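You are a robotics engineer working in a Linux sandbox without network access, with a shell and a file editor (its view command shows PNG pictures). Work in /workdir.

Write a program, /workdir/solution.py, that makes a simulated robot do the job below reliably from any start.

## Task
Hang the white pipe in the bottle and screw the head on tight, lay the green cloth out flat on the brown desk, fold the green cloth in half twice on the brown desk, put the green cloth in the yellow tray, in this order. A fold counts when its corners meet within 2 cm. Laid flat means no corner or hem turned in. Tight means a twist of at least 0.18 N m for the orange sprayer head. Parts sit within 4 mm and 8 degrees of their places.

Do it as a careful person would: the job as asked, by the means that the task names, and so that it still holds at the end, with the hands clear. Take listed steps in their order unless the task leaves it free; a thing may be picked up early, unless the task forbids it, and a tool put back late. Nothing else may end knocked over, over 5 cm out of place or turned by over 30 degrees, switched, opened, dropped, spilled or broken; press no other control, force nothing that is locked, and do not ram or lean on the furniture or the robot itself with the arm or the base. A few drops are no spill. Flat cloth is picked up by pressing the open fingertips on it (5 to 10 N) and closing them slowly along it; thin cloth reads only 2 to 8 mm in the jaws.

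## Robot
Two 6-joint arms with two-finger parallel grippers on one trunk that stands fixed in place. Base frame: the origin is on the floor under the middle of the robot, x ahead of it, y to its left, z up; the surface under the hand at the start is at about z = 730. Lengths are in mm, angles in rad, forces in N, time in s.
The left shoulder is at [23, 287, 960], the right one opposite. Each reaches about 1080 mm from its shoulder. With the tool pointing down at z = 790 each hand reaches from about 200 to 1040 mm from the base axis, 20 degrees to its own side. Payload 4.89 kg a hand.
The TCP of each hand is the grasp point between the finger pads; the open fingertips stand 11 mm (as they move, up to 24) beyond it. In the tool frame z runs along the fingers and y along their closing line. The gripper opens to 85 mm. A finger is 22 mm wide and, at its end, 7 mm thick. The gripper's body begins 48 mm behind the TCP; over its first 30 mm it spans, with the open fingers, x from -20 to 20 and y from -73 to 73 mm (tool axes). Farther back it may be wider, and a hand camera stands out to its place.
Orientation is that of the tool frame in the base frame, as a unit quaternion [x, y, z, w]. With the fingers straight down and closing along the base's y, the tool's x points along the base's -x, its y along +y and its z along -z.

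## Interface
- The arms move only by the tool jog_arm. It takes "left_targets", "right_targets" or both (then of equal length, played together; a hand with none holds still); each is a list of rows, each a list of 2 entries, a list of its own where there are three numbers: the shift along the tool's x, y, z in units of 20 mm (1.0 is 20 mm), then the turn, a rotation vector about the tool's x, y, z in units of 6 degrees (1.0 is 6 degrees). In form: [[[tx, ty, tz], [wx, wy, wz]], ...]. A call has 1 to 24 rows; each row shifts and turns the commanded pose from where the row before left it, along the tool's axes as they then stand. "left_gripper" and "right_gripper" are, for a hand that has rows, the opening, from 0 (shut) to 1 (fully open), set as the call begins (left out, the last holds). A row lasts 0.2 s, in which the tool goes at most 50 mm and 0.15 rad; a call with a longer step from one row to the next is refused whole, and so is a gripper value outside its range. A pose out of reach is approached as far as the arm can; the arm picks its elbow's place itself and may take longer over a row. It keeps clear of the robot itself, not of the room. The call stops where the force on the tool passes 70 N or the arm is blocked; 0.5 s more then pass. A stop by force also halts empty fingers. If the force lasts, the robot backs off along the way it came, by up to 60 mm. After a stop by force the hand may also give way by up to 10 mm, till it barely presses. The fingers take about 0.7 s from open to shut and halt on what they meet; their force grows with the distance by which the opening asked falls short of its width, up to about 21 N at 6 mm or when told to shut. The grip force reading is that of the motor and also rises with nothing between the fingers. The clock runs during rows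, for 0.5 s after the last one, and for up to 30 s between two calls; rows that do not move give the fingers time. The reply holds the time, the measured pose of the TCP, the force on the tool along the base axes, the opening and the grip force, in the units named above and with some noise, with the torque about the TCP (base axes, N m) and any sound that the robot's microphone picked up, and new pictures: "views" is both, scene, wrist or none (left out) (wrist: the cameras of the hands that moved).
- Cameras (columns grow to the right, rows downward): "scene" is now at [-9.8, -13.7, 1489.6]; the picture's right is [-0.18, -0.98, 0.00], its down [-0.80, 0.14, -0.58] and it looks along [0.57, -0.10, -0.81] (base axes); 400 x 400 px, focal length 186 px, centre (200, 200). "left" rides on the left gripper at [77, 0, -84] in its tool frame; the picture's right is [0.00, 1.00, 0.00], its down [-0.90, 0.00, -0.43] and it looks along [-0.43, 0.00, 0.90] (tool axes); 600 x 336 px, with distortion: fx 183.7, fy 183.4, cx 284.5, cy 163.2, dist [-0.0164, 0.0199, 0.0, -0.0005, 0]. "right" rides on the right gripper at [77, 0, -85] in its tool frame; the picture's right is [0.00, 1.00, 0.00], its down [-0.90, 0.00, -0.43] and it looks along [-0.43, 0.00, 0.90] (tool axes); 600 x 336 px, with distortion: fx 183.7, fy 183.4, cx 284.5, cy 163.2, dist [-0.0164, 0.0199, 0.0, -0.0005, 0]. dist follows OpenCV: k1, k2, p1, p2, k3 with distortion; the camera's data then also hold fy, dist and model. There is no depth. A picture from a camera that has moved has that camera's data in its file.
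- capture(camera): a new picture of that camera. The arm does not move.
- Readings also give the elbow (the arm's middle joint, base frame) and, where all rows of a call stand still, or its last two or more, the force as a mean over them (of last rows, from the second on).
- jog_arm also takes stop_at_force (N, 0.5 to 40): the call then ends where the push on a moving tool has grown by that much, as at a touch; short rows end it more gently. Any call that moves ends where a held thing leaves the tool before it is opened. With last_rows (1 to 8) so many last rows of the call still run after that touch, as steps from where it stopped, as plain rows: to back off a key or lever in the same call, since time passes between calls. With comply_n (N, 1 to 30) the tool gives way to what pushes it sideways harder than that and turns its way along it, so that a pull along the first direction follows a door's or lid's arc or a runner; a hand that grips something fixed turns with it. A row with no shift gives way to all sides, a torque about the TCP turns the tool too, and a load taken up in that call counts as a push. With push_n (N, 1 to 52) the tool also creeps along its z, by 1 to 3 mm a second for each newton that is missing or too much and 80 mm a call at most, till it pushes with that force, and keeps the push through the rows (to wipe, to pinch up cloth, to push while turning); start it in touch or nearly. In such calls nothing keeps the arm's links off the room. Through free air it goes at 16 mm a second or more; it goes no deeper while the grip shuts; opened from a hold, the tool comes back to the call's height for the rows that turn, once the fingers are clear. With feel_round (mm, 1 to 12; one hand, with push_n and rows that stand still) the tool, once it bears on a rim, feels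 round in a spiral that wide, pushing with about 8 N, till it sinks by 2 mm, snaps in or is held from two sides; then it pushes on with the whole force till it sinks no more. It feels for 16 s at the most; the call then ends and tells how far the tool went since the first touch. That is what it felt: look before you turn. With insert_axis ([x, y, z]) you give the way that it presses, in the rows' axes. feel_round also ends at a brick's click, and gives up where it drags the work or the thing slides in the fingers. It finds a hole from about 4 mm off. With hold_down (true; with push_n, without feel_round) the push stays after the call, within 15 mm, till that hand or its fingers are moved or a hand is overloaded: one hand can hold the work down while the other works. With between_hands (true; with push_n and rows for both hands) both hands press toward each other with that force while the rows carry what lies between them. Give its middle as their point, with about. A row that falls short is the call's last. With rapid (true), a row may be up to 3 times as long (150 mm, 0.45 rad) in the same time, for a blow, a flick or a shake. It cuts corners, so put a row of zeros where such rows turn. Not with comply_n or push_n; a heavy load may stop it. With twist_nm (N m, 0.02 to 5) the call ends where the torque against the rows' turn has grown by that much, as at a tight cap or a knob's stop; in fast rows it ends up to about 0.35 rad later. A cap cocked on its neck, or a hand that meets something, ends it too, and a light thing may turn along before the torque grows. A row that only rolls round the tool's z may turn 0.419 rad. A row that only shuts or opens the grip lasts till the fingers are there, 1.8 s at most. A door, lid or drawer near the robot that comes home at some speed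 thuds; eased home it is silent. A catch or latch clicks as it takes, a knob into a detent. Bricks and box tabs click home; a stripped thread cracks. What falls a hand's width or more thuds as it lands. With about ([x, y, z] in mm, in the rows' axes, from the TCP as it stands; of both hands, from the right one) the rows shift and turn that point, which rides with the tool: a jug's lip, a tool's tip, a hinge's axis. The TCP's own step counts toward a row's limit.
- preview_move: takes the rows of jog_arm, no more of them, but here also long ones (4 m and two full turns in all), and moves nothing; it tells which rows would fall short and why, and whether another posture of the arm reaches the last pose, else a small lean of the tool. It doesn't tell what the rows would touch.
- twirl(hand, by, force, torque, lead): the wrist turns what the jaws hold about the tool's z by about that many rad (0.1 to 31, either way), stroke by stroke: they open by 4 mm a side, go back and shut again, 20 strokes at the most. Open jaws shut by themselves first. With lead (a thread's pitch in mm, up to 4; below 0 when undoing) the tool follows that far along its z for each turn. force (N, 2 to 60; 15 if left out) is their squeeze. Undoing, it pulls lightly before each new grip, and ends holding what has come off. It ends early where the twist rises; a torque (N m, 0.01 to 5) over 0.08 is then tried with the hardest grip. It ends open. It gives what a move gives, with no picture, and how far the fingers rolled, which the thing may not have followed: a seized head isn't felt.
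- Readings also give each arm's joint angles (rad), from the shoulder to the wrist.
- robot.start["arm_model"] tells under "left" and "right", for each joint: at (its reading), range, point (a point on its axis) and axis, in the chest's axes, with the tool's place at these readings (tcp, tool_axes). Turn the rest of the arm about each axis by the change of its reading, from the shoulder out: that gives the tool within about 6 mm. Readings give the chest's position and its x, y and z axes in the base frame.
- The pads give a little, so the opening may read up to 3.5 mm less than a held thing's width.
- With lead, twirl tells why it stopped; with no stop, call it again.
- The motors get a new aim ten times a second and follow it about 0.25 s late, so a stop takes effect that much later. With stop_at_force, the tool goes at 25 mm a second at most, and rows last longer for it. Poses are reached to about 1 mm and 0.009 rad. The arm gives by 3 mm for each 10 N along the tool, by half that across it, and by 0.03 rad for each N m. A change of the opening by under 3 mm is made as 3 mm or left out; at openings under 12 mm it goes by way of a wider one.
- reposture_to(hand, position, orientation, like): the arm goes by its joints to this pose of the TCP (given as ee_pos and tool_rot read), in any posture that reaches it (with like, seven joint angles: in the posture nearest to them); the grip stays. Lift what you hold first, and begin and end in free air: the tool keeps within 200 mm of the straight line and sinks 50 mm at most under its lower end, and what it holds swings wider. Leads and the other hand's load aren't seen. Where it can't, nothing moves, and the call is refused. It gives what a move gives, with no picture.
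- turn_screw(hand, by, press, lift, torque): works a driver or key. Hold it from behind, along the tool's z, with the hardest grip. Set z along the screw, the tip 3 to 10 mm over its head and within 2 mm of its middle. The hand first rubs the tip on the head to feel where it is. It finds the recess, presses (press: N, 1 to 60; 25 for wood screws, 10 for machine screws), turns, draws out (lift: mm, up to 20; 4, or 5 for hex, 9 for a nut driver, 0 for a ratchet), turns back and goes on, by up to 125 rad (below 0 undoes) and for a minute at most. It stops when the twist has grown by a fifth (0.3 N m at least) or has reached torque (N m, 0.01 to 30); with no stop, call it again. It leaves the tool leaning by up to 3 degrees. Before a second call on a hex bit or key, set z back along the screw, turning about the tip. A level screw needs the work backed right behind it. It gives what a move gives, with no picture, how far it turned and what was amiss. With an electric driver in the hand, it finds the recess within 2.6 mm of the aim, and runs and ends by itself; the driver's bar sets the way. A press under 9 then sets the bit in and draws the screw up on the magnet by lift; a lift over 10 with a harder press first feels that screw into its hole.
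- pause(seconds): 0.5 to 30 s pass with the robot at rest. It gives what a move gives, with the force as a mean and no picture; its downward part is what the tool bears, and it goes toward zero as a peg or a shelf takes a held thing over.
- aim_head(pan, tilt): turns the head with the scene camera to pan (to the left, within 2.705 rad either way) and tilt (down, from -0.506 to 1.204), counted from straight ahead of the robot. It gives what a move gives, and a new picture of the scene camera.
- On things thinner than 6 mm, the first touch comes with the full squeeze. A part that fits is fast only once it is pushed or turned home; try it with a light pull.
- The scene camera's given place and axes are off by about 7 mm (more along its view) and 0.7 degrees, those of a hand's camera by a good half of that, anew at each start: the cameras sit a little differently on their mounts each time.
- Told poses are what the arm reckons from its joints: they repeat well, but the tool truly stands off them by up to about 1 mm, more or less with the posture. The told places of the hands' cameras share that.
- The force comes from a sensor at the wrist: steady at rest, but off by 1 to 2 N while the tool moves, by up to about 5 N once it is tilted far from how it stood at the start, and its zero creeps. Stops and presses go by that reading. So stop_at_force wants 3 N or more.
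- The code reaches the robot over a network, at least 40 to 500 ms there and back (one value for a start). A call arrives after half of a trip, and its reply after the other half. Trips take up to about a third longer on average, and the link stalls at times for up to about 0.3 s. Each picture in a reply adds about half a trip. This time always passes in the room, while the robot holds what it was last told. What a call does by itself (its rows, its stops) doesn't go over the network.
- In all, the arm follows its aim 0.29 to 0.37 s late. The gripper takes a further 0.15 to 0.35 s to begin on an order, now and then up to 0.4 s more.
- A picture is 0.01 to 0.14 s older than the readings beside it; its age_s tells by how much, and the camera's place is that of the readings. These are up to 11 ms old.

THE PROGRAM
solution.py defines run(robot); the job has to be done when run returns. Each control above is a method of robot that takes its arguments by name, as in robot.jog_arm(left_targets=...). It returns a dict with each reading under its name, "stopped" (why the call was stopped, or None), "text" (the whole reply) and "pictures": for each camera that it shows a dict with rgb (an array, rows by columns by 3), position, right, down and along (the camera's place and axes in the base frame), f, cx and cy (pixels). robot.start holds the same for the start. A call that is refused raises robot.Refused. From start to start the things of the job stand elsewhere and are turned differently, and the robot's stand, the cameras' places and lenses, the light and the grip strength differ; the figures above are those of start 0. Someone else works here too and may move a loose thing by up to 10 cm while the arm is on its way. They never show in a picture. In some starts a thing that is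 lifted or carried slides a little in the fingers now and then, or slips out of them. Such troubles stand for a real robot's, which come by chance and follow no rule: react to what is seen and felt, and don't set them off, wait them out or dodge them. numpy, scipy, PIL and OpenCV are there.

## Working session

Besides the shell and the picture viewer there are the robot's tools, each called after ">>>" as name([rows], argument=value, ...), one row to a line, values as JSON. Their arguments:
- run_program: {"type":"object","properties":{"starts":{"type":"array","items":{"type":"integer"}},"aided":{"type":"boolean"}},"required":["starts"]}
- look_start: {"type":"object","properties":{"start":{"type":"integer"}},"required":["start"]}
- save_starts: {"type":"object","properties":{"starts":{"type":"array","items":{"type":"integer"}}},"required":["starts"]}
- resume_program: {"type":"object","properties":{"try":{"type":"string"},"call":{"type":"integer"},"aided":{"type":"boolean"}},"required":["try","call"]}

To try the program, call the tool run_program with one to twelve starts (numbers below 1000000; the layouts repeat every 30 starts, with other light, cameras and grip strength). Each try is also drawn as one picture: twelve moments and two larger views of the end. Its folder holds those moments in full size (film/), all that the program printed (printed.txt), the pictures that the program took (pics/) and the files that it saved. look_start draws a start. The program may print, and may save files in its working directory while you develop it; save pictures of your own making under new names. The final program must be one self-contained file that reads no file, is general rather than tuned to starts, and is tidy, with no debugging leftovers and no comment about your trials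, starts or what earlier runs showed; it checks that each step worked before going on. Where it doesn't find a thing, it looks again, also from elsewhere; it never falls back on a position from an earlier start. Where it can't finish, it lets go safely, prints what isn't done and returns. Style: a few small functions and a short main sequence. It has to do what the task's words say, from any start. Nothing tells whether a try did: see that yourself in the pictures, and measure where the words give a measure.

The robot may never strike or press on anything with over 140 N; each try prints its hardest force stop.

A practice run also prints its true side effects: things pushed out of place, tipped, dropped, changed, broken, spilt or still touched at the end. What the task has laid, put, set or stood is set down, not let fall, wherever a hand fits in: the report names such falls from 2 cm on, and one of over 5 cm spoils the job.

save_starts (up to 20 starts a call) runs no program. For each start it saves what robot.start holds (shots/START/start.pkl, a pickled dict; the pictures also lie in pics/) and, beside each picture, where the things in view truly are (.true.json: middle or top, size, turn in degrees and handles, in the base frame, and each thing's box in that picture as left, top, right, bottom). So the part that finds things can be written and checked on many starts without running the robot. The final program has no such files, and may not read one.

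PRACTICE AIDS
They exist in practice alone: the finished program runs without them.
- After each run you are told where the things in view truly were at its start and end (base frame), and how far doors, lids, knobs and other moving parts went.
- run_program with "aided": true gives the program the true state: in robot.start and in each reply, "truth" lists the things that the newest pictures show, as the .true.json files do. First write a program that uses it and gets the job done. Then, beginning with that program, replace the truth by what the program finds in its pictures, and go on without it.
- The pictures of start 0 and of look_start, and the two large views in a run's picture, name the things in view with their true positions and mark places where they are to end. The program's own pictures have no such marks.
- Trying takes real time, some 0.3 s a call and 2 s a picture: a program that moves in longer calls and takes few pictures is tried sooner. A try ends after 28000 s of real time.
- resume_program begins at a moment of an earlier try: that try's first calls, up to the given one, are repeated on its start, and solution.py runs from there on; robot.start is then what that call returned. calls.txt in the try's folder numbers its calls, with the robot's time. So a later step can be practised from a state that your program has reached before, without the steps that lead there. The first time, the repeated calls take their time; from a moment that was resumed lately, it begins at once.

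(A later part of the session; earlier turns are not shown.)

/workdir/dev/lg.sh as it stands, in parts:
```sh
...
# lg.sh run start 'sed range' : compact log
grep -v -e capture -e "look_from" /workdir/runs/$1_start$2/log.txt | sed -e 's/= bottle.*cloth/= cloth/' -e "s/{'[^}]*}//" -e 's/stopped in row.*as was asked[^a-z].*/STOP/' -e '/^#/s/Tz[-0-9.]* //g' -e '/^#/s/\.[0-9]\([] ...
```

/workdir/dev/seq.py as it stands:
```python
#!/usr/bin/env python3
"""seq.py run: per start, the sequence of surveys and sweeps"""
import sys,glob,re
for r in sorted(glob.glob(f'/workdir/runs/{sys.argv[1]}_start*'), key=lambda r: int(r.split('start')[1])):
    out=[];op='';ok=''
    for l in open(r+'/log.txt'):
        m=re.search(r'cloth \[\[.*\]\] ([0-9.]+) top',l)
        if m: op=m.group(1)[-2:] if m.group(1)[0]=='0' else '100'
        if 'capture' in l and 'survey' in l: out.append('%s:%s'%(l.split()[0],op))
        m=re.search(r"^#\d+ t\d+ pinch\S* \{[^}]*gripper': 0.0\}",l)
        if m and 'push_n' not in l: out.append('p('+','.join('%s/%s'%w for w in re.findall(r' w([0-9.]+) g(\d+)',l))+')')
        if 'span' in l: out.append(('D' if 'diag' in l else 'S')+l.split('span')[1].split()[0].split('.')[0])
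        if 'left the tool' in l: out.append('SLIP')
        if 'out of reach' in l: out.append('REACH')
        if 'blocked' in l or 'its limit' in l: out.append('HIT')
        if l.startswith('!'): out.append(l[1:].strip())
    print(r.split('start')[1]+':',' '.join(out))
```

>>> run_program(starts=[0,1,2,3,4,5,6,7,8,9,10,11], aided=true)

```text
start 0: the program ran to its end; ended at 297 s after 119 calls; force stops 0; side effects: none; picture: runs/031_start0/film.png
truly, at the start (base frame, mm): small bottle middle [513.0, -252.0, 809.0], turned 88.0 degrees; suction pipe middle [563.0, -395.0, 741.0], turned 88.0 degrees; orange sprayer head middle [613.0, -270.0, 764.0], turned 88.0 degrees; green cloth middle [594.0, 196.0, 753.0], its own corners [[619.0, 189.0, 734.0], [629.0, 97.0, 747.0], [576.0, 127.0, 737.0], [641.0, 296.0, 732.0]], 19% lying open; brown desk top [613.0, -95.0, 730.0], turned -90.0 degrees; round tray top [566.0, -333.0, 734.0], turned 88.0 degrees; yellow tray middle [566.0, -333.0, 756.0], turned 88.0 degrees
truly, at the end (base frame, mm): small bottle middle [513.0, -252.0, 809.0], turned 88.0 degrees; suction pipe middle [563.0, -395.0, 741.0], turned 88.0 degrees; orange sprayer head middle [613.0, -270.0, 764.0], turned 88.0 degrees; green cloth middle [610.0, 76.0, 743.0], its own corners [[670.0, 24.0, 736.0], [668.0, 31.0, 741.0], [694.0, 59.0, 738.0], [668.0, 23.0, 731.0]], 19% lying open; brown desk top [613.0, -95.0, 730.0], turned -90.0 degrees; round tray top [566.0, -333.0, 734.0], turned 88.0 degrees; yellow tray middle [566.0, -333.0, 756.0], turned 88.0 degrees

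start 1: the program ran to its end; ended at 328 s after 124 calls; force stops 0; side effects: none; picture: runs/031_start1/film.png
truly, at the start (base frame, mm): small bottle middle [596.0, -223.0, 809.0], turned 64.0 degrees; suction pipe middle [582.0, -373.0, 741.0], turned 64.0 degrees; orange sprayer head middle [679.0, -281.0, 764.0], turned 64.0 degrees; green cloth middle [634.0, 144.0, 752.0], its own corners [[660.0, 129.0, 731.0], [658.0, 44.0, 746.0], [577.0, 119.0, 761.0], [695.0, 241.0, 732.0]], 22% lying open; brown desk top [713.0, -145.0, 730.0], turned -90.0 degrees; round tray top [610.0, -319.0, 734.0], turned 64.0 degrees; yellow tray middle [610.0, -319.0, 756.0], turned 64.0 degrees
truly, at the end (base frame, mm): small bottle middle [596.0, -223.0, 809.0], turned 64.0 degrees; suction pipe middle [582.0, -373.0, 741.0], turned 64.0 degrees; orange sprayer head middle [679.0, -281.0, 764.0], turned 64.0 degrees; green cloth middle [627.0, 97.0, 743.0], its own corners [[703.0, 66.0, 731.0], [704.0, 57.0, 731.0], [707.0, 61.0, 733.0], [697.0, 95.0, 735.0]], 22% lying open; brown desk top [713.0, -145.0, 730.0], turned -90.0 degrees; round tray top [610.0, -319.0, 734.0], turned 64.0 degrees; yellow tray middle [610.0, -319.0, 756.0], turned 64.0 degrees

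start 2: the program ran to its end; ended at 359 s after 148 calls; force stops 0; side effects: none; picture: runs/031_start2/film.png
truly, at the start (base frame, mm): small bottle middle [401.0, -266.0, 809.0], turned 163.0 degrees; suction pipe middle [552.0, -256.0, 741.0], turned 163.0 degrees; orange sprayer head middle [446.0, -175.0, 764.0], turned 163.0 degrees; green cloth middle [540.0, 185.0, 749.0], its own corners [[590.0, 203.0, 732.0], [637.0, 119.0, 758.0], [498.0, 191.0, 731.0], [552.0, 293.0, 738.0]], 27% lying open; brown desk top [613.0, -45.0, 730.0], turned -90.0 degrees; round tray top [494.0, -237.0, 734.0], turned 163.0 degrees; yellow tray middle [494.0, -237.0, 756.0], turned 163.0 degrees
truly, at the end (base frame, mm): small bottle middle [401.0, -266.0, 809.0], turned 163.0 degrees; suction pipe middle [552.0, -256.0, 741.0], turned 163.0 degrees; orange sprayer head middle [446.0, -175.0, 764.0], turned 163.0 degrees; green cloth middle [629.0, 146.0, 741.0], its own corners [[572.0, 69.0, 743.0], [589.0, 71.0, 741.0], [544.0, 107.0, 735.0], [581.0, 71.0, 731.0]], 23% lying open; brown desk top [613.0, -45.0, 730.0], turned -90.0 degrees; round tray top [494.0, -237.0, 734.0], turned 163.0 degrees; yellow tray middle [494.0, -237.0, 756.0], turned 163.0 degrees

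start 3: the program ran to its end; ended at 419 s after 177 calls; force stops 0; side effects: none; picture: runs/031_start3/film.png
truly, at the start (base frame, mm): small bottle middle [558.0, -317.0, 809.0], turned 136.0 degrees; suction pipe middle [698.0, -375.0, 741.0], turned 136.0 degrees; orange sprayer head middle [639.0, -255.0, 764.0], turned 136.0 degrees; green cloth middle [583.0, 212.0, 752.0], its own corners [[627.0, 196.0, 731.0], [616.0, 111.0, 741.0], [529.0, 259.0, 733.0], [650.0, 283.0, 731.0]], 23% lying open; brown desk top [663.0, -95.0, 730.0], turned -90.0 degrees; round tray top [654.0, -332.0, 734.0], turned 136.0 degrees; yellow tray middle [654.0, -332.0, 756.0], turned 136.0 degrees
truly, at the end (base frame, mm): small bottle middle [558.0, -317.0, 809.0], turned 136.0 degrees; suction pipe middle [698.0, -375.0, 741.0], turned 136.0 degrees; orange sprayer head middle [639.0, -255.0, 764.0], turned 136.0 degrees; green cloth middle [664.0, 70.0, 739.0], its own corners [[579.0, 21.0, 739.0], [635.0, -3.0, 733.0], [649.0, -41.0, 731.0], [696.0, 15.0, 731.0]], 30% lying open; brown desk top [663.0, -95.0, 730.0], turned -90.0 degrees; round tray top [654.0, -332.0, 734.0], turned 136.0 degrees; yellow tray middle [654.0, -332.0, 756.0], turned 136.0 degrees

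start 4: the program ran to its end; ended at 321 s after 120 calls; force stops 0; side effects: none; picture: runs/031_start4/film.png
truly, at the start (base frame, mm): small bottle middle [617.0, -131.0, 809.0], turned 142.0 degrees; suction pipe middle [762.0, -175.0, 741.0], turned 142.0 degrees; orange sprayer head middle [690.0, -62.0, 764.0], turned 142.0 degrees; green cloth middle [713.0, 280.0, 752.0], its own corners [[749.0, 276.0, 732.0], [725.0, 177.0, 756.0], [671.0, 238.0, 731.0], [751.0, 386.0, 732.0]], 20% lying open; brown desk top [713.0, 5.0, 730.0], turned -90.0 degrees; round tray top [714.0, -137.0, 734.0], turned 142.0 degrees; yellow tray middle [714.0, -137.0, 756.0], turned 142.0 degrees
truly, at the end (base frame, mm): small bottle middle [617.0, -131.0, 809.0], turned 142.0 degrees; suction pipe middle [762.0, -175.0, 741.0], turned 142.0 degrees; orange sprayer head middle [690.0, -62.0, 764.0], turned 142.0 degrees; green cloth middle [605.0, 293.0, 743.0], its own corners [[656.0, 218.0, 731.0], [653.0, 218.0, 737.0], [665.0, 253.0, 731.0], [613.0, 230.0, 731.0]], 19% lying open; brown desk top [713.0, 5.0, 730.0], turned -90.0 degrees; yellow tray middle [714.0, -137.0, 756.0], turned 142.0 degrees

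start 5: the program ran to its end; ended at 217 s after 90 calls; force stops 0; side effects: none; picture: runs/031_start5/film.png
truly, at the start (base frame, mm): small bottle middle [686.0, -351.0, 809.0], turned -155.0 degrees; suction pipe middle [792.0, -243.0, 741.0], turned -155.0 degrees; orange sprayer head middle [658.0, -254.0, 764.0], turned -155.0 degrees; green cloth middle [691.0, 148.0, 754.0], its own corners [[717.0, 156.0, 735.0], [756.0, 76.0, 739.0], [649.0, 138.0, 787.0], [696.0, 270.0, 731.0]], 23% lying open; brown desk top [713.0, -145.0, 730.0], turned -90.0 degrees; round tray top [736.0, -268.0, 734.0], turned -155.0 degrees; yellow tray middle [736.0, -268.0, 756.0], turned -155.0 degrees
truly, at the end (base frame, mm): small bottle middle [686.0, -351.0, 809.0], turned -155.0 degrees; suction pipe middle [792.0, -243.0, 741.0], turned -155.0 degrees; orange sprayer head middle [658.0, -254.0, 764.0], turned -155.0 degrees; green cloth middle [612.0, 149.0, 739.0], its own corners [[670.0, 88.0, 735.0], [649.0, 76.0, 743.0], [700.0, 149.0, 731.0], [665.0, 59.0, 731.0]], 26% lying open; brown desk top [713.0, -145.0, 730.0], turned -90.0 degrees; round tray top [736.0, -268.0, 734.0], turned -155.0 degrees; yellow tray middle [736.0, -268.0, 756.0], turned -155.0 degrees

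start 6: the program ran to its end; ended at 236 s after 90 calls; force stops 0; side effects: none; picture: runs/031_start6/film.png
truly, at the start (base frame, mm): small bottle middle [437.0, -352.0, 809.0], turned -162.0 degrees; suction pipe middle [555.0, -257.0, 741.0], turned -162.0 degrees; orange sprayer head middle [421.0, -253.0, 764.0], turned -162.0 degrees; green cloth middle [584.0, 294.0, 752.0], its own corners [[612.0, 296.0, 731.0], [642.0, 221.0, 745.0], [592.0, 204.0, 731.0], [602.0, 397.0, 731.0]], 20% lying open; brown desk top [613.0, -45.0, 730.0], turned -90.0 degrees; round tray top [496.0, -275.0, 734.0], turned -162.0 degrees; yellow tray middle [496.0, -275.0, 756.0], turned -162.0 degrees
truly, at the end (base frame, mm): small bottle middle [437.0, -352.0, 809.0], turned -162.0 degrees; suction pipe middle [555.0, -257.0, 741.0], turned -162.0 degrees; orange sprayer head middle [421.0, -253.0, 764.0], turned -162.0 degrees; green cloth middle [609.0, 93.0, 745.0], its own corners [[530.0, 100.0, 731.0], [578.0, 44.0, 732.0], [534.0, 48.0, 731.0], [539.0, 103.0, 731.0]], 19% lying open; brown desk top [613.0, -45.0, 730.0], turned -90.0 degrees; round tray top [496.0, -275.0, 734.0], turned -162.0 degrees; yellow tray middle [496.0, -275.0, 756.0], turned -162.0 degrees

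start 7: the program ran to its end; ended at 211 s after 90 calls; force stops 0; side effects: none; picture: runs/031_start7/film.png
truly, at the start (base frame, mm): small bottle middle [754.0, -464.0, 809.0], turned -93.0 degrees; suction pipe middle [706.0, -320.0, 741.0], turned -93.0 degrees; orange sprayer head middle [654.0, -444.0, 764.0], turned -93.0 degrees; green cloth middle [571.0, 212.0, 749.0], its own corners [[601.0, 203.0, 731.0], [627.0, 126.0, 739.0], [527.0, 196.0, 766.0], [609.0, 335.0, 732.0]], 23% lying open; brown desk top [663.0, -45.0, 730.0], turned -90.0 degrees; round tray top [702.0, -382.0, 734.0], turned -93.0 degrees; yellow tray middle [702.0, -382.0, 756.0], turned -93.0 degrees
truly, at the end (base frame, mm): small bottle middle [754.0, -464.0, 809.0], turned -93.0 degrees; suction pipe middle [706.0, -320.0, 741.0], turned -93.0 degrees; orange sprayer head middle [654.0, -444.0, 764.0], turned -93.0 degrees; green cloth middle [561.0, 70.0, 744.0], its own corners [[561.0, -10.0, 731.0], [625.0, 9.0, 731.0], [564.0, 0.0, 731.0], [516.0, 81.0, 732.0]], 24% lying open; brown desk top [663.0, -45.0, 730.0], turned -90.0 degrees; round tray top [702.0, -382.0, 734.0], turned -93.0 degrees

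start 8: the program ran to its end; ended at 241 s after 95 calls; force stops 0; side effects: none; picture: runs/031_start8/film.png
truly, at the start (base frame, mm): small bottle middle [666.0, -435.0, 809.0], turned -93.0 degrees; suction pipe middle [618.0, -291.0, 741.0], turned -93.0 degrees; orange sprayer head middle [567.0, -415.0, 764.0], turned -93.0 degrees; green cloth middle [707.0, 222.0, 753.0], its own corners [[738.0, 220.0, 731.0], [760.0, 141.0, 742.0], [659.0, 180.0, 755.0], [739.0, 330.0, 732.0]], 21% lying open; brown desk top [713.0, -45.0, 730.0], turned -90.0 degrees; round tray top [615.0, -352.0, 734.0], turned -93.0 degrees; yellow tray middle [615.0, -352.0, 756.0], turned -93.0 degrees
truly, at the end (base frame, mm): small bottle middle [666.0, -435.0, 809.0], turned -93.0 degrees; suction pipe middle [618.0, -291.0, 741.0], turned -93.0 degrees; orange sprayer head middle [567.0, -415.0, 764.0], turned -93.0 degrees; green cloth middle [613.0, 78.0, 740.0], its own corners [[676.0, 36.0, 747.0], [664.0, 42.0, 750.0], [683.0, -11.0, 757.0], [629.0, -37.0, 731.0]], 27% lying open; brown desk top [713.0, -45.0, 730.0], turned -90.0 degrees; round tray top [615.0, -352.0, 734.0], turned -93.0 degrees; yellow tray middle [615.0, -352.0, 756.0], turned -93.0 degrees

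start 9: the program ran to its end; ended at 215 s after 90 calls; force stops 0; side effects: none; picture: runs/031_start9/film.png
truly, at the start (base frame, mm): small bottle middle [610.0, -424.0, 809.0], turned 165.0 degrees; suction pipe middle [761.0, -408.0, 741.0], turned 165.0 degrees; orange sprayer head middle [650.0, -331.0, 764.0], turned 165.0 degrees; green cloth middle [602.0, 219.0, 749.0], its own corners [[633.0, 225.0, 731.0], [660.0, 147.0, 740.0], [547.0, 193.0, 748.0], [613.0, 328.0, 731.0]], 22% lying open; brown desk top [613.0, -45.0, 730.0], turned -90.0 degrees; round tray top [701.0, -391.0, 734.0], turned 165.0 degrees; yellow tray middle [701.0, -391.0, 756.0], turned 165.0 degrees
truly, at the end (base frame, mm): small bottle middle [610.0, -424.0, 809.0], turned 165.0 degrees; suction pipe middle [761.0, -408.0, 741.0], turned 165.0 degrees; orange sprayer head middle [650.0, -331.0, 764.0], turned 165.0 degrees; green cloth middle [648.0, 130.0, 740.0], its own corners [[696.0, 75.0, 739.0], [731.0, 115.0, 738.0], [712.0, 39.0, 731.0], [698.0, 50.0, 733.0]], 27% lying open; brown desk top [613.0, -45.0, 730.0], turned -90.0 degrees; round tray top [701.0, -391.0, 734.0], turned 165.0 degrees

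start 10: the program ran to its end; ended at 438 s after 168 calls; force stops 0; side effects: none; picture: runs/031_start10/film.png
truly, at the start (base frame, mm): small bottle middle [440.0, -398.0, 809.0], turned 150.0 degrees; suction pipe middle [590.0, -422.0, 741.0], turned 150.0 degrees; orange sprayer head middle [504.0, -319.0, 764.0], turned 150.0 degrees; green cloth middle [635.0, 299.0, 753.0], its own corners [[689.0, 287.0, 731.0], [678.0, 206.0, 761.0], [588.0, 329.0, 731.0], [693.0, 385.0, 735.0]], 25% lying open; brown desk top [663.0, 5.0, 730.0], turned -90.0 degrees; round tray top [537.0, -391.0, 734.0], turned 150.0 degrees; yellow tray middle [537.0, -391.0, 756.0], turned 150.0 degrees
truly, at the end (base frame, mm): small bottle middle [440.0, -398.0, 809.0], turned 150.0 degrees; suction pipe middle [590.0, -422.0, 741.0], turned 150.0 degrees; orange sprayer head middle [504.0, -319.0, 764.0], turned 150.0 degrees; green cloth middle [639.0, 126.0, 742.0], its own corners [[575.0, 61.0, 731.0], [600.0, 53.0, 737.0], [601.0, 57.0, 731.0], [595.0, 64.0, 731.0]], 19% lying open; brown desk top [663.0, 5.0, 730.0], turned -90.0 degrees; round tray top [537.0, -391.0, 734.0], turned 150.0 degrees; yellow tray middle [537.0, -391.0, 756.0], turned 150.0 degrees

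start 11: the program ran to its end; ended at 257 s after 109 calls; force stops 0; side effects: none; picture: runs/031_start11/film.png
truly, at the start (base frame, mm): small bottle middle [690.0, -290.0, 809.0], turned -34.0 degrees; suction pipe middle [542.0, -256.0, 741.0], turned -34.0 degrees; orange sprayer head middle [622.0, -364.0, 764.0], turned -34.0 degrees; green cloth middle [595.0, 271.0, 751.0], its own corners [[631.0, 279.0, 733.0], [664.0, 188.0, 757.0], [587.0, 191.0, 731.0], [611.0, 375.0, 732.0]], 21% lying open; brown desk top [663.0, 5.0, 730.0], turned -90.0 degrees; round tray top [593.0, -291.0, 734.0], turned -34.0 degrees; yellow tray middle [593.0, -291.0, 756.0], turned -34.0 degrees
truly, at the end (base frame, mm): small bottle middle [690.0, -290.0, 809.0], turned -34.0 degrees; suction pipe middle [542.0, -256.0, 741.0], turned -34.0 degrees; orange sprayer head middle [622.0, -364.0, 764.0], turned -34.0 degrees; green cloth middle [547.0, 216.0, 738.0], its own corners [[620.0, 247.0, 731.0], [670.0, 186.0, 731.0], [597.0, 369.0, 731.0], [353.0, 253.0, 731.0]], 57% lying open; brown desk top [663.0, 5.0, 730.0], turned -90.0 degrees; round tray top [593.0, -291.0, 734.0], turned -34.0 degrees; yellow tray middle [593.0, -291.0, 756.0], turned -34.0 degrees
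```

```bash
cd /workdir/dev; python3 seq.py 031 | sed -e 's/p(\([0-9.]*\)\/[0-9]*)/p\1/g' -e "s/'//g" | cut -c1-700; python3 sheet.py 031 3 1.7 175 survey; W=6 python3 sheet.py 031 3 1.7 175 survey
```

```text
0: {hold: 0, T: 0} #2:19 #8:25 clean p2.5 #17:55 B0/0 p2.5 S304 #31:59 [296x254 g154 a53] #37:65 clean p2.8 #46:47 hem1/1 p2.8 S322 #59:67 B0/1 p2.8 S251 #73:94 [271x306 g11 a89] #81:99 [274x310 g11 a92] p2.8 p2.5 S287 #99:52 [138x312 g10 a46] F1 [5, 7] p3.2 #109:28 [159x129 g29 a20] F2 [9, 48, 4, 40, 12, 49] p4.8 #119:19 [152x98 g24 a15] T [8, 42, 5, 38, 12, 44]
1: {hold: 1, T: 0} #2:22 #8:28 clean p2.3 #17:47 B0/0 p2.3 S301 #31:62 [266x257 g117 a55] #37:67 clean p3.5 #46:55 B1/0 p2.3 S299 #60:69 [287x259 g79 a64] p2.3 p1.7 S224 #78:98 [310x273 g15 a91] #86:100 [312x272 g15 a92] p2.9 p2.9 S247 #104:52 [127x276 g13 a37] F1 [3, 14] p5.5 #114:26 [126x142 g13 a19] F2 [7, 11, 25, 7, 29, 25] p4.3 #124:22 [133x123 g21 a16] T [9, 6, 29, 5, 38, 35]
2: {hold: 0, T: 1} #2:27 #8:36 p3.2 #17:54 B1/1 p2.9 S284 #31:53 [226x288 g121 a49] #37:64 p3.2 #46:52 B1/1 p2.6 S308 #60:61 [238x300 g111 a56] #66:66 p3.5 #75:48 hem1/1 p4.5 S271 #88:56 B0/1 p2.6 S255 #102:89 [260x307 g27 a84] #110:98 [275x309 g17 a93] p2.6 p1.9 S279 #128:50 [138x308 g15 a44] F1 [12, 30] p3.2 #138:27 [158x132 g25 a20] F2 [18, 73, 57, 82, 54, 51] p8.3 #148:23 [162x121 g23 a19] T [17, 47, 15, 57, 12, 51]
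3: {hold: 1, T: 1} #2:23 #8:31 clean p2.7 #17:53 hem1/1 p2.1 S341 #30:73 B0/1 p2.3 S241 #45:45 [209x271 g92 a42] #51:47 clean p0.0 #60:46 [216x275 g100 a43] #66:46 p2.1 #75:42 B0/1 p2.7 S244 #89:68 [217x298 g48 a64] #95:75 clean p2.3 #104:49 hem0/1 p2.3 S351 #117:53 B1/1 p2.3 S253 #131:96 [278x306 g21 a91] #139:99 [276x310 g16 a93] p3.1 p2.3 S287 #157:51 [140x315 g15 a47] F1 [10, 21] p8.8 #167:26 [143x146 g28 a21] F2 [15, 30, 40, 31, 27, 54] p3.1 #177:30 [163x187 g41 a27] T [61, 93, 117, 40, 63, 73]
4: {hold: 0, T: 2} #2:20 #8:26 clean p2.4 #17:44 B0/0 p6.4 S254 #31:34 [174x241 g97 a30] #37:38 p2.4 #46:42 hem1/1 p2.8 S311 #59:60 B0/1 p2.4 REACH S248 #74:94 [271x305 g27 a88] #82:98 [275x306 g15 a91] p2.8 p2.4 S283 #100:51 [138x312 g12 a46] F1 [5, 13] p4.0 #110:24 [144x121 g16 a18] F2 [10, 77, 46, 75, 41, 60] p6.4 #120:19 [148x111 g24 a16] T [6, 36, 44, 37, 42, 56]
5: {hold: 1, T: 2} #2:23 #8:27 clean p2.9 #17:45 hem1/1 p2.9 S335 #30:67 B0/1 p2.4 S253 #44:96 [273x311 g13 a91] #52:99 [275x314 g12 a93] p2.9 p2.9 S295 #70:52 [138x312 g8 a47] F1 [4, 5] p6.4 #80:27 [160x147 g35 a22] F2 [5, 71, 13, 71, 17, 75] p5.6 #90:26 [165x135 g31 a20] T [25, 68, 29, 89, 26, 96]
6: {hold: 0, T: 0} #2:20 #8:26 clean p2.4 #17:47 hem1/0 p2.9 S344 #30:66 B2/0 p2.4 S220 #44:98 [310x278 g17 a92] #52:100 [314x276 g13 a94] p2.9 p2.4 S252 #70:50 [126x278 g9 a38] F1 [5, 7] p4.0 #80:25 [125x143 g16 a18] F2 [56, 24, 17, 41, 44, 10] p11.5 #90:19 [136x105 g21 a13] T [73, 52, 9, 44, 70, 55]
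7: {hold: 1, T: 0} #2:23 #8:28 clean p2.5 #17:44 hem1/1 p2.9 S346 #30:69 B0/1 p2.5 S252 #44:97 [276x307 g14 a92] #52:100 [276x308 g11 a93] p2.5 p2.5 S285 #70:51 [138x312 g10 a46] F1 [4, 5] p11.5 #80:30 [152x194 g70 a24] F2 [117, 119, 79, 10, 87, 95] p6.5 #90:24 [146x176 g45 a23] T [66, 10, 101, 61, 130, 94]
8: {hold: 0, T: 1} #2:21 #8:26 clean p2.7 #17:53 tip p1.2 SLIP S321 #30:28 #35:45 B0/1 p2.3 S275 #49:99 [272x312 g12 a93] #57:100 [274x311 g9 a94] p2.3 p2.3 S289 #75:51 [138x312 g10 a46] F1 [7, 7] p3.1 #85:28 [161x125 g26 a20] F2 [7, 71, 19, 64, 12, 56] p3.9 #95:27 [158x176 g55 a25] T [13, 48, 88, 56, 88, 65]
9: {hold: 1, T: 1} #2:22 #8:25 clean p2.7 #17:46 hem1/1 p2.4 S337 #30:56 B0/1 p2.7 S253 #44:96 [274x306 g17 a91] #52:98 [276x308 g13 a93] p2.4 p2.1 S291 #70:40 [136x308 g35 a36] F1 [27, 50] p2.7 #80:27 [177x150 g40 a22] F2 [94, 85, 24, 73, 71, 76] p6.3 #90:27 [152x174 g52 a24] T [53, 40, 25, 78, 73, 17]
10: {hold: 0, T: 2} #2:25 #8:25 p2.8 #17:33 tip p1.6 S287 #30:47 B0/1 p2.4 S275 #44:50 [218x304 g101 a44] #50:52 p3.6 #59:35 tip p6.0 S267 #72:39 #77:33 tip p1.6 S297 #90:45 B0/1 p2.4 S238 #104:69 [261x285 g82 a64] p2.4 p2.4 S282 #122:99 [272x313 g13 a93] #130:100 [278x312 g11 a94] p3.2 p2.4 S289 #148:49 [138x312 g15 a46] F1 [5, 7] p3.2 #158:26 [149x126 g14 a20] F2 [24, 23, 23, 5, 20, 16] p6.0 #168:19 [150x112 g28 a15] T [26, 26, 20, 7, 13, 9]
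11: {hold: 1, T: 2} #2:21 #8:26 clean p2.4 #17:44 hem1/1 p2.1 S355 #30:56 B0/1 p3.1 S252 #44:98 [274x308 g21 a91] #52:99 [274x312 g22 a92] p2.4 p2.8 S253 #70:97 [272x310 g27 a91] #78:98 [276x310 g21 a93] p2.4 p2.1 S281 #96:56 [271x249 g134 a51] p2.8 p0.0 #109:57 [263x251 g122 a52]
```

View /workdir/tmp/m.png

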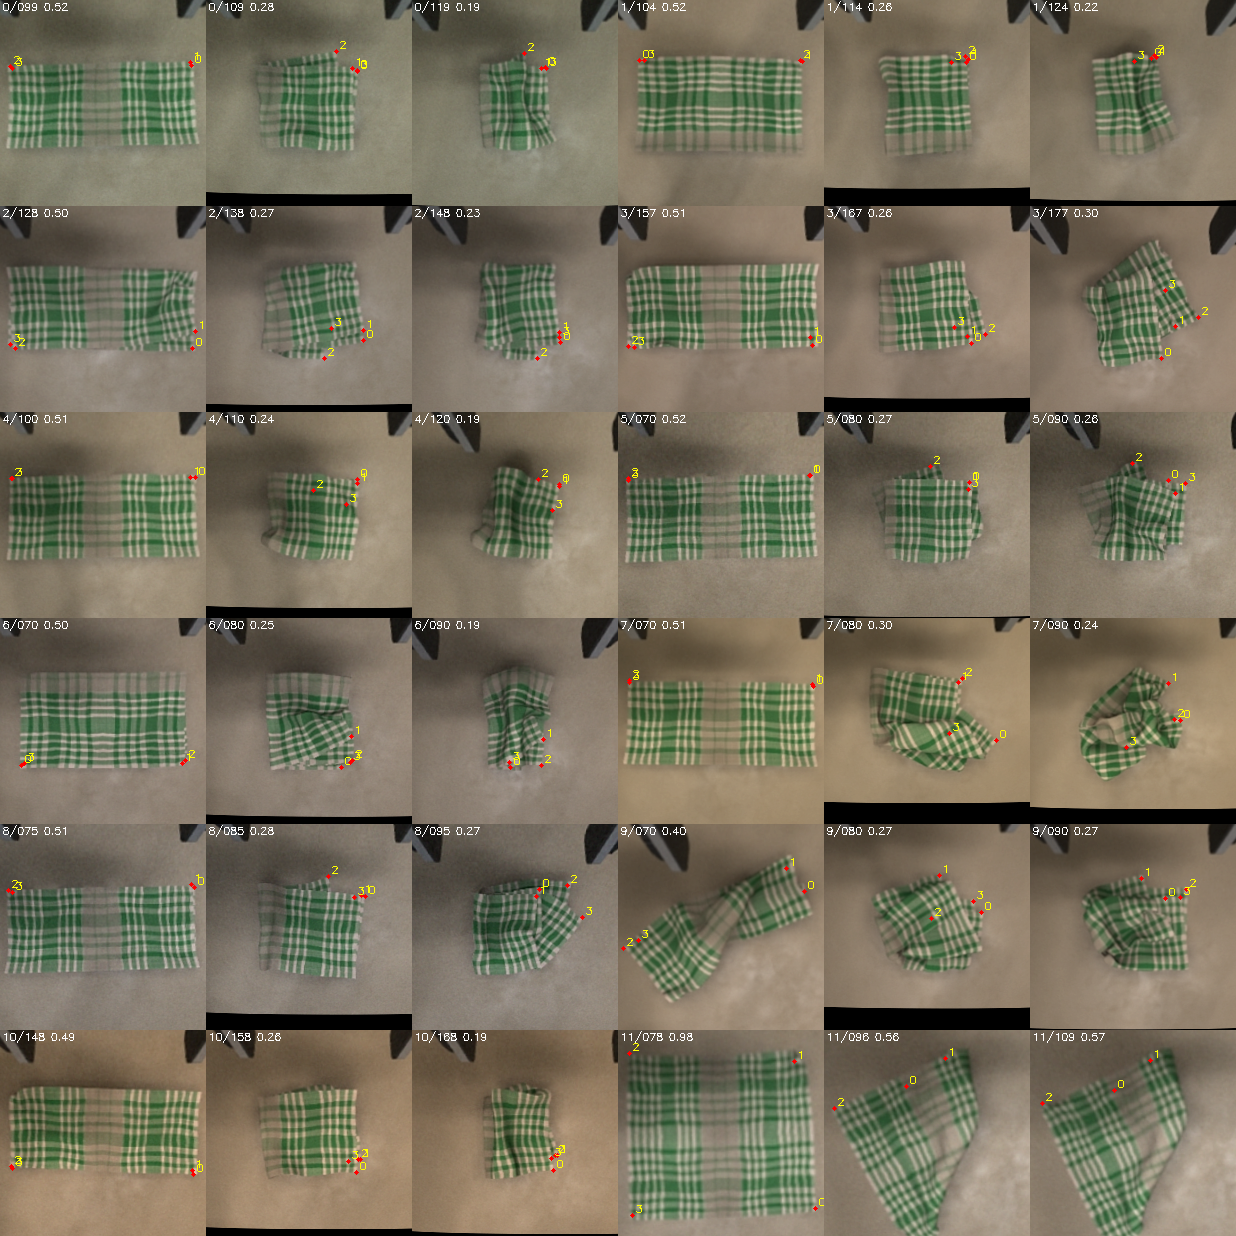

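```bash
cd /workdir/dev
for a in "3 36 43" "9 60 68" "11 87 94" "10 36 42"; do set -- $a; echo "== $1"; awk -v a=$2 -v b=$3 '/^#/{n=substr($1,2)+0} n>=a&&n<=b' /workdir/runs/031_start$1/log.txt | sed -e 's/= bottle.*cloth/= cloth/' -e "s/{'[^}]*}//" -e 's/stopped in row.*as was asked[^a-z].*/STOP/' -e '/^#/s/Tz[-0-9.]* //g' -e '/^#/s/\.[0-9]\([],]\)/\1/g' -e 's/, /,/g' -e 's/^ *//' -e 's/<[a-z_<>]* / /' | cut -c1-190; done
```

```text
== 3
#36 t101 fling  l [630,190,1044] F[0,-1,-1] w2.7 g7 r [632,-49,1044] F[0,0,0] w2.3 g32
= cloth [[623,-48,1035],[644,13,814],[673,72,961],[630,190,1021]] 0.20 top 1036
#37 t102 fling  l [629,193,1045] F[0,-1,-1] w2.7 g7 r [631,-53,1044] F[-1,0,0] w2.3 g33 STOP
= cloth [[623,-53,1035],[629,30,822],[649,55,992],[629,194,1022]] 0.18 top 1035
#38 t103 fling  l [630,191,1046] F[-1,0,0] w2.7 g7 r [629,-51,1046] F[0,0,0] w2.3 g32
= cloth [[621,-50,1037],[654,26,820],[651,54,985],[630,192,1022]] 0.19 top 1037
#39 t105 fling  l [409,190,790] F[0,0,0] w2.7 g7 r [409,-50,789] F[0,0,1] w2.3 g32
= cloth [[402,-50,780],[605,31,741],[456,52,752],[410,191,766]] 0.42 top 780
#40 t107 fling  l [380,190,757] F[0,0,0] w2.7 g7 r [380,-50,758] F[0,0,1] w2.3 g33
= cloth [[372,-50,749],[580,63,741],[414,52,751],[381,191,734]] 0.43 top 768
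span 241.41
#41 t108 let_go  l [380,190,757] F[-1,0,0] w50.0 g0 r [380,-50,758] F[0,0,0] w50.0 g0
= cloth [[366,-54,749],[581,64,741],[421,49,747],[366,198,731]] 0.43 top 770
#42 t110 lift  l [380,191,847] F[0,0,-1] w50.0 g0 r [379,-50,848] F[0,0,0] w50.0 g0
= cloth [[358,-67,741],[581,64,741],[420,49,746],[371,205,731]] 0.45 top 769
#43 t113 lay_flat  r [430,-299,1099] F[0,0,1] w50.0 g0
== 9
#60 t149 pinch  r [548,-76,760] F[0,1,0] w2.1 g6
= cloth [[429,-84,731],[665,-79,735],[657,237,731],[460,225,731]] 0.84 top 753
#61 t152 fling  l [645,198,908] F[0,0,-1] w2.4 g27 r [645,-58,908] F[0,0,1] w2.1 g6
= cloth [[661,-77,766],[665,-66,773],[641,245,779],[639,226,767]] 0.19 top 894
#62 t154 fling  l [644,218,908] F[0,0,0] w2.4 g28 r [645,-78,908] F[0,0,0] w0.0 g0 STOP
= cloth [[639,-18,731],[676,-4,733],[636,290,788],[639,265,774]] 0.24 top 894
#63 t155 fling  l [645,214,908] F[0,0,0] w2.4 g28 r [645,-75,907] F[0,0,1] w0.0 g0
= cloth [[639,-18,731],[676,-4,734],[649,287,788],[642,261,774]] 0.24 top 894
#64 t157 fling  l [499,215,790] F[-1,0,0] w2.4 g28 r [499,-76,789] F[0,0,0] w0.0 g0
= cloth [[641,-9,731],[684,15,734],[569,301,731],[582,277,731]] 0.38 top 781
#65 t158 fling  l [470,215,758] F[0,0,0] w2.4 g28 r [470,-75,758] F[0,1,0] w0.0 g0
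= cloth [[643,-3,731],[682,28,734],[541,304,731],[554,280,731]] 0.40 top 781
span 291.00
#66 t160 let_go  l [469,215,757] F[0,0,0] w35.1 g0 r [470,-75,758] F[0,0,0] w35.1 g0
= cloth [[643,-3,731],[683,28,734],[546,304,731],[560,280,731]] 0.39 top 776
#67 t161 lift  l [469,215,847] F[0,-1,-1] w35.1 g0 r [470,-75,848] F[0,0,1] w35.1 g0
= cloth [[643,-3,731],[683,28,734],[546,304,731],[560,280,731]] 0.40 top 776
#68 t164 fold_once  r [429,-300,1099] F[0,0,0] w35.1 g0
== 11
#87 t208 fling  l [629,216,1046] F[-1,0,0] w2.4 g22 r [632,-39,1044] F[0,0,-1] w2.1 g23
= cloth [[611,-38,1020],[676,-11,790],[642,261,805],[620,217,1025]] 0.27 top 1039
#88 t210 fling  l [629,232,1046] F[0,0,0] w2.4 g23 r [631,-55,1044] F[0,0,0] w0.0 g19 STOP
= cloth [[631,321,752],[653,212,734],[664,396,864],[620,233,1025]] 0.16 top 1039
#89 t211 fling  l [629,228,1045] F[0,0,0] w2.4 g23 r [630,-51,1045] F[0,0,0] w0.0 g18
= cloth [[637,271,743],[669,252,731],[645,322,818],[620,229,1025]] 0.16 top 1039
#90 t213 fling  l [410,227,789] F[0,0,0] w2.4 g23 r [409,-51,789] F[-1,0,-1] w0.0 g19
= cloth [[647,246,732],[701,187,731],[601,367,731],[401,228,768]] 0.52 top 783
#91 t215 fling  l [380,228,757] F[0,0,0] w2.4 g23 r [380,-52,758] F[0,0,0] w0.0 g19
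= cloth [[624,242,731],[671,176,731],[588,365,731],[371,229,736]] 0.53 top 765
span 281.01
#92 t217 let_go  l [380,228,757] F[0,0,0] w50.4 g0 r [380,-52,758] F[0,0,0] w49.7 g0
= cloth [[625,242,731],[671,176,731],[587,366,731],[353,223,731]] 0.56 top 764
#93 t218 lift  l [380,228,847] F[0,0,0] w50.4 g0 r [380,-52,848] F[0,0,-1] w49.7 g0
= cloth [[624,242,731],[671,176,731],[587,366,731],[352,226,731]] 0.56 top 764
#94 t221 lay_flat  r [430,-300,1098] F[0,0,-1] w49.7 g0
== 10
#36 t102 fling  l [629,211,1045] F[0,-2,0] w2.8 g8 r [630,-70,1046] F[1,1,0] w2.4 g31 STOP
= cloth [[629,-88,1021],[641,-5,820],[585,4,972],[626,223,1006]] 0.22 top 1038
#37 t103 fling  l [629,207,1046] F[0,0,0] w2.8 g7 r [630,-68,1045] F[1,0,0] w2.4 g31
= cloth [[629,-86,1021],[643,-17,812],[598,5,965],[625,222,1010]] 0.21 top 1038
#38 t105 fling  l [409,208,790] F[1,0,0] w2.8 g7 r [410,-69,789] F[1,1,0] w2.4 g31
= cloth [[409,-86,765],[615,-18,739],[349,4,731],[406,222,752]] 0.44 top 782
#39 t107 fling  l [380,208,758] F[0,0,1] w2.8 g8 r [380,-68,758] F[1,0,0] w2.4 g31
= cloth [[380,-85,733],[599,-15,739],[314,-3,732],[370,220,731]] 0.48 top 763
span 275.80
#40 t109 let_go  l [380,208,758] F[0,0,1] w50.0 g0 r [380,-68,758] F[1,0,0] w50.0 g0
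= cloth [[364,-90,731],[602,-16,736],[313,-6,731],[384,216,732]] 0.49 top 765
#41 t110 lift  l [380,208,848] F[0,0,0] w50.0 g0 r [380,-68,848] F[0,0,-1] w50.0 g0
= cloth [[358,-89,731],[602,-16,736],[313,-6,732],[386,220,735]] 0.50 top 765
#42 t114 lay_flat  r [431,-298,1100] F[0,0,0] w50.0 g0
```

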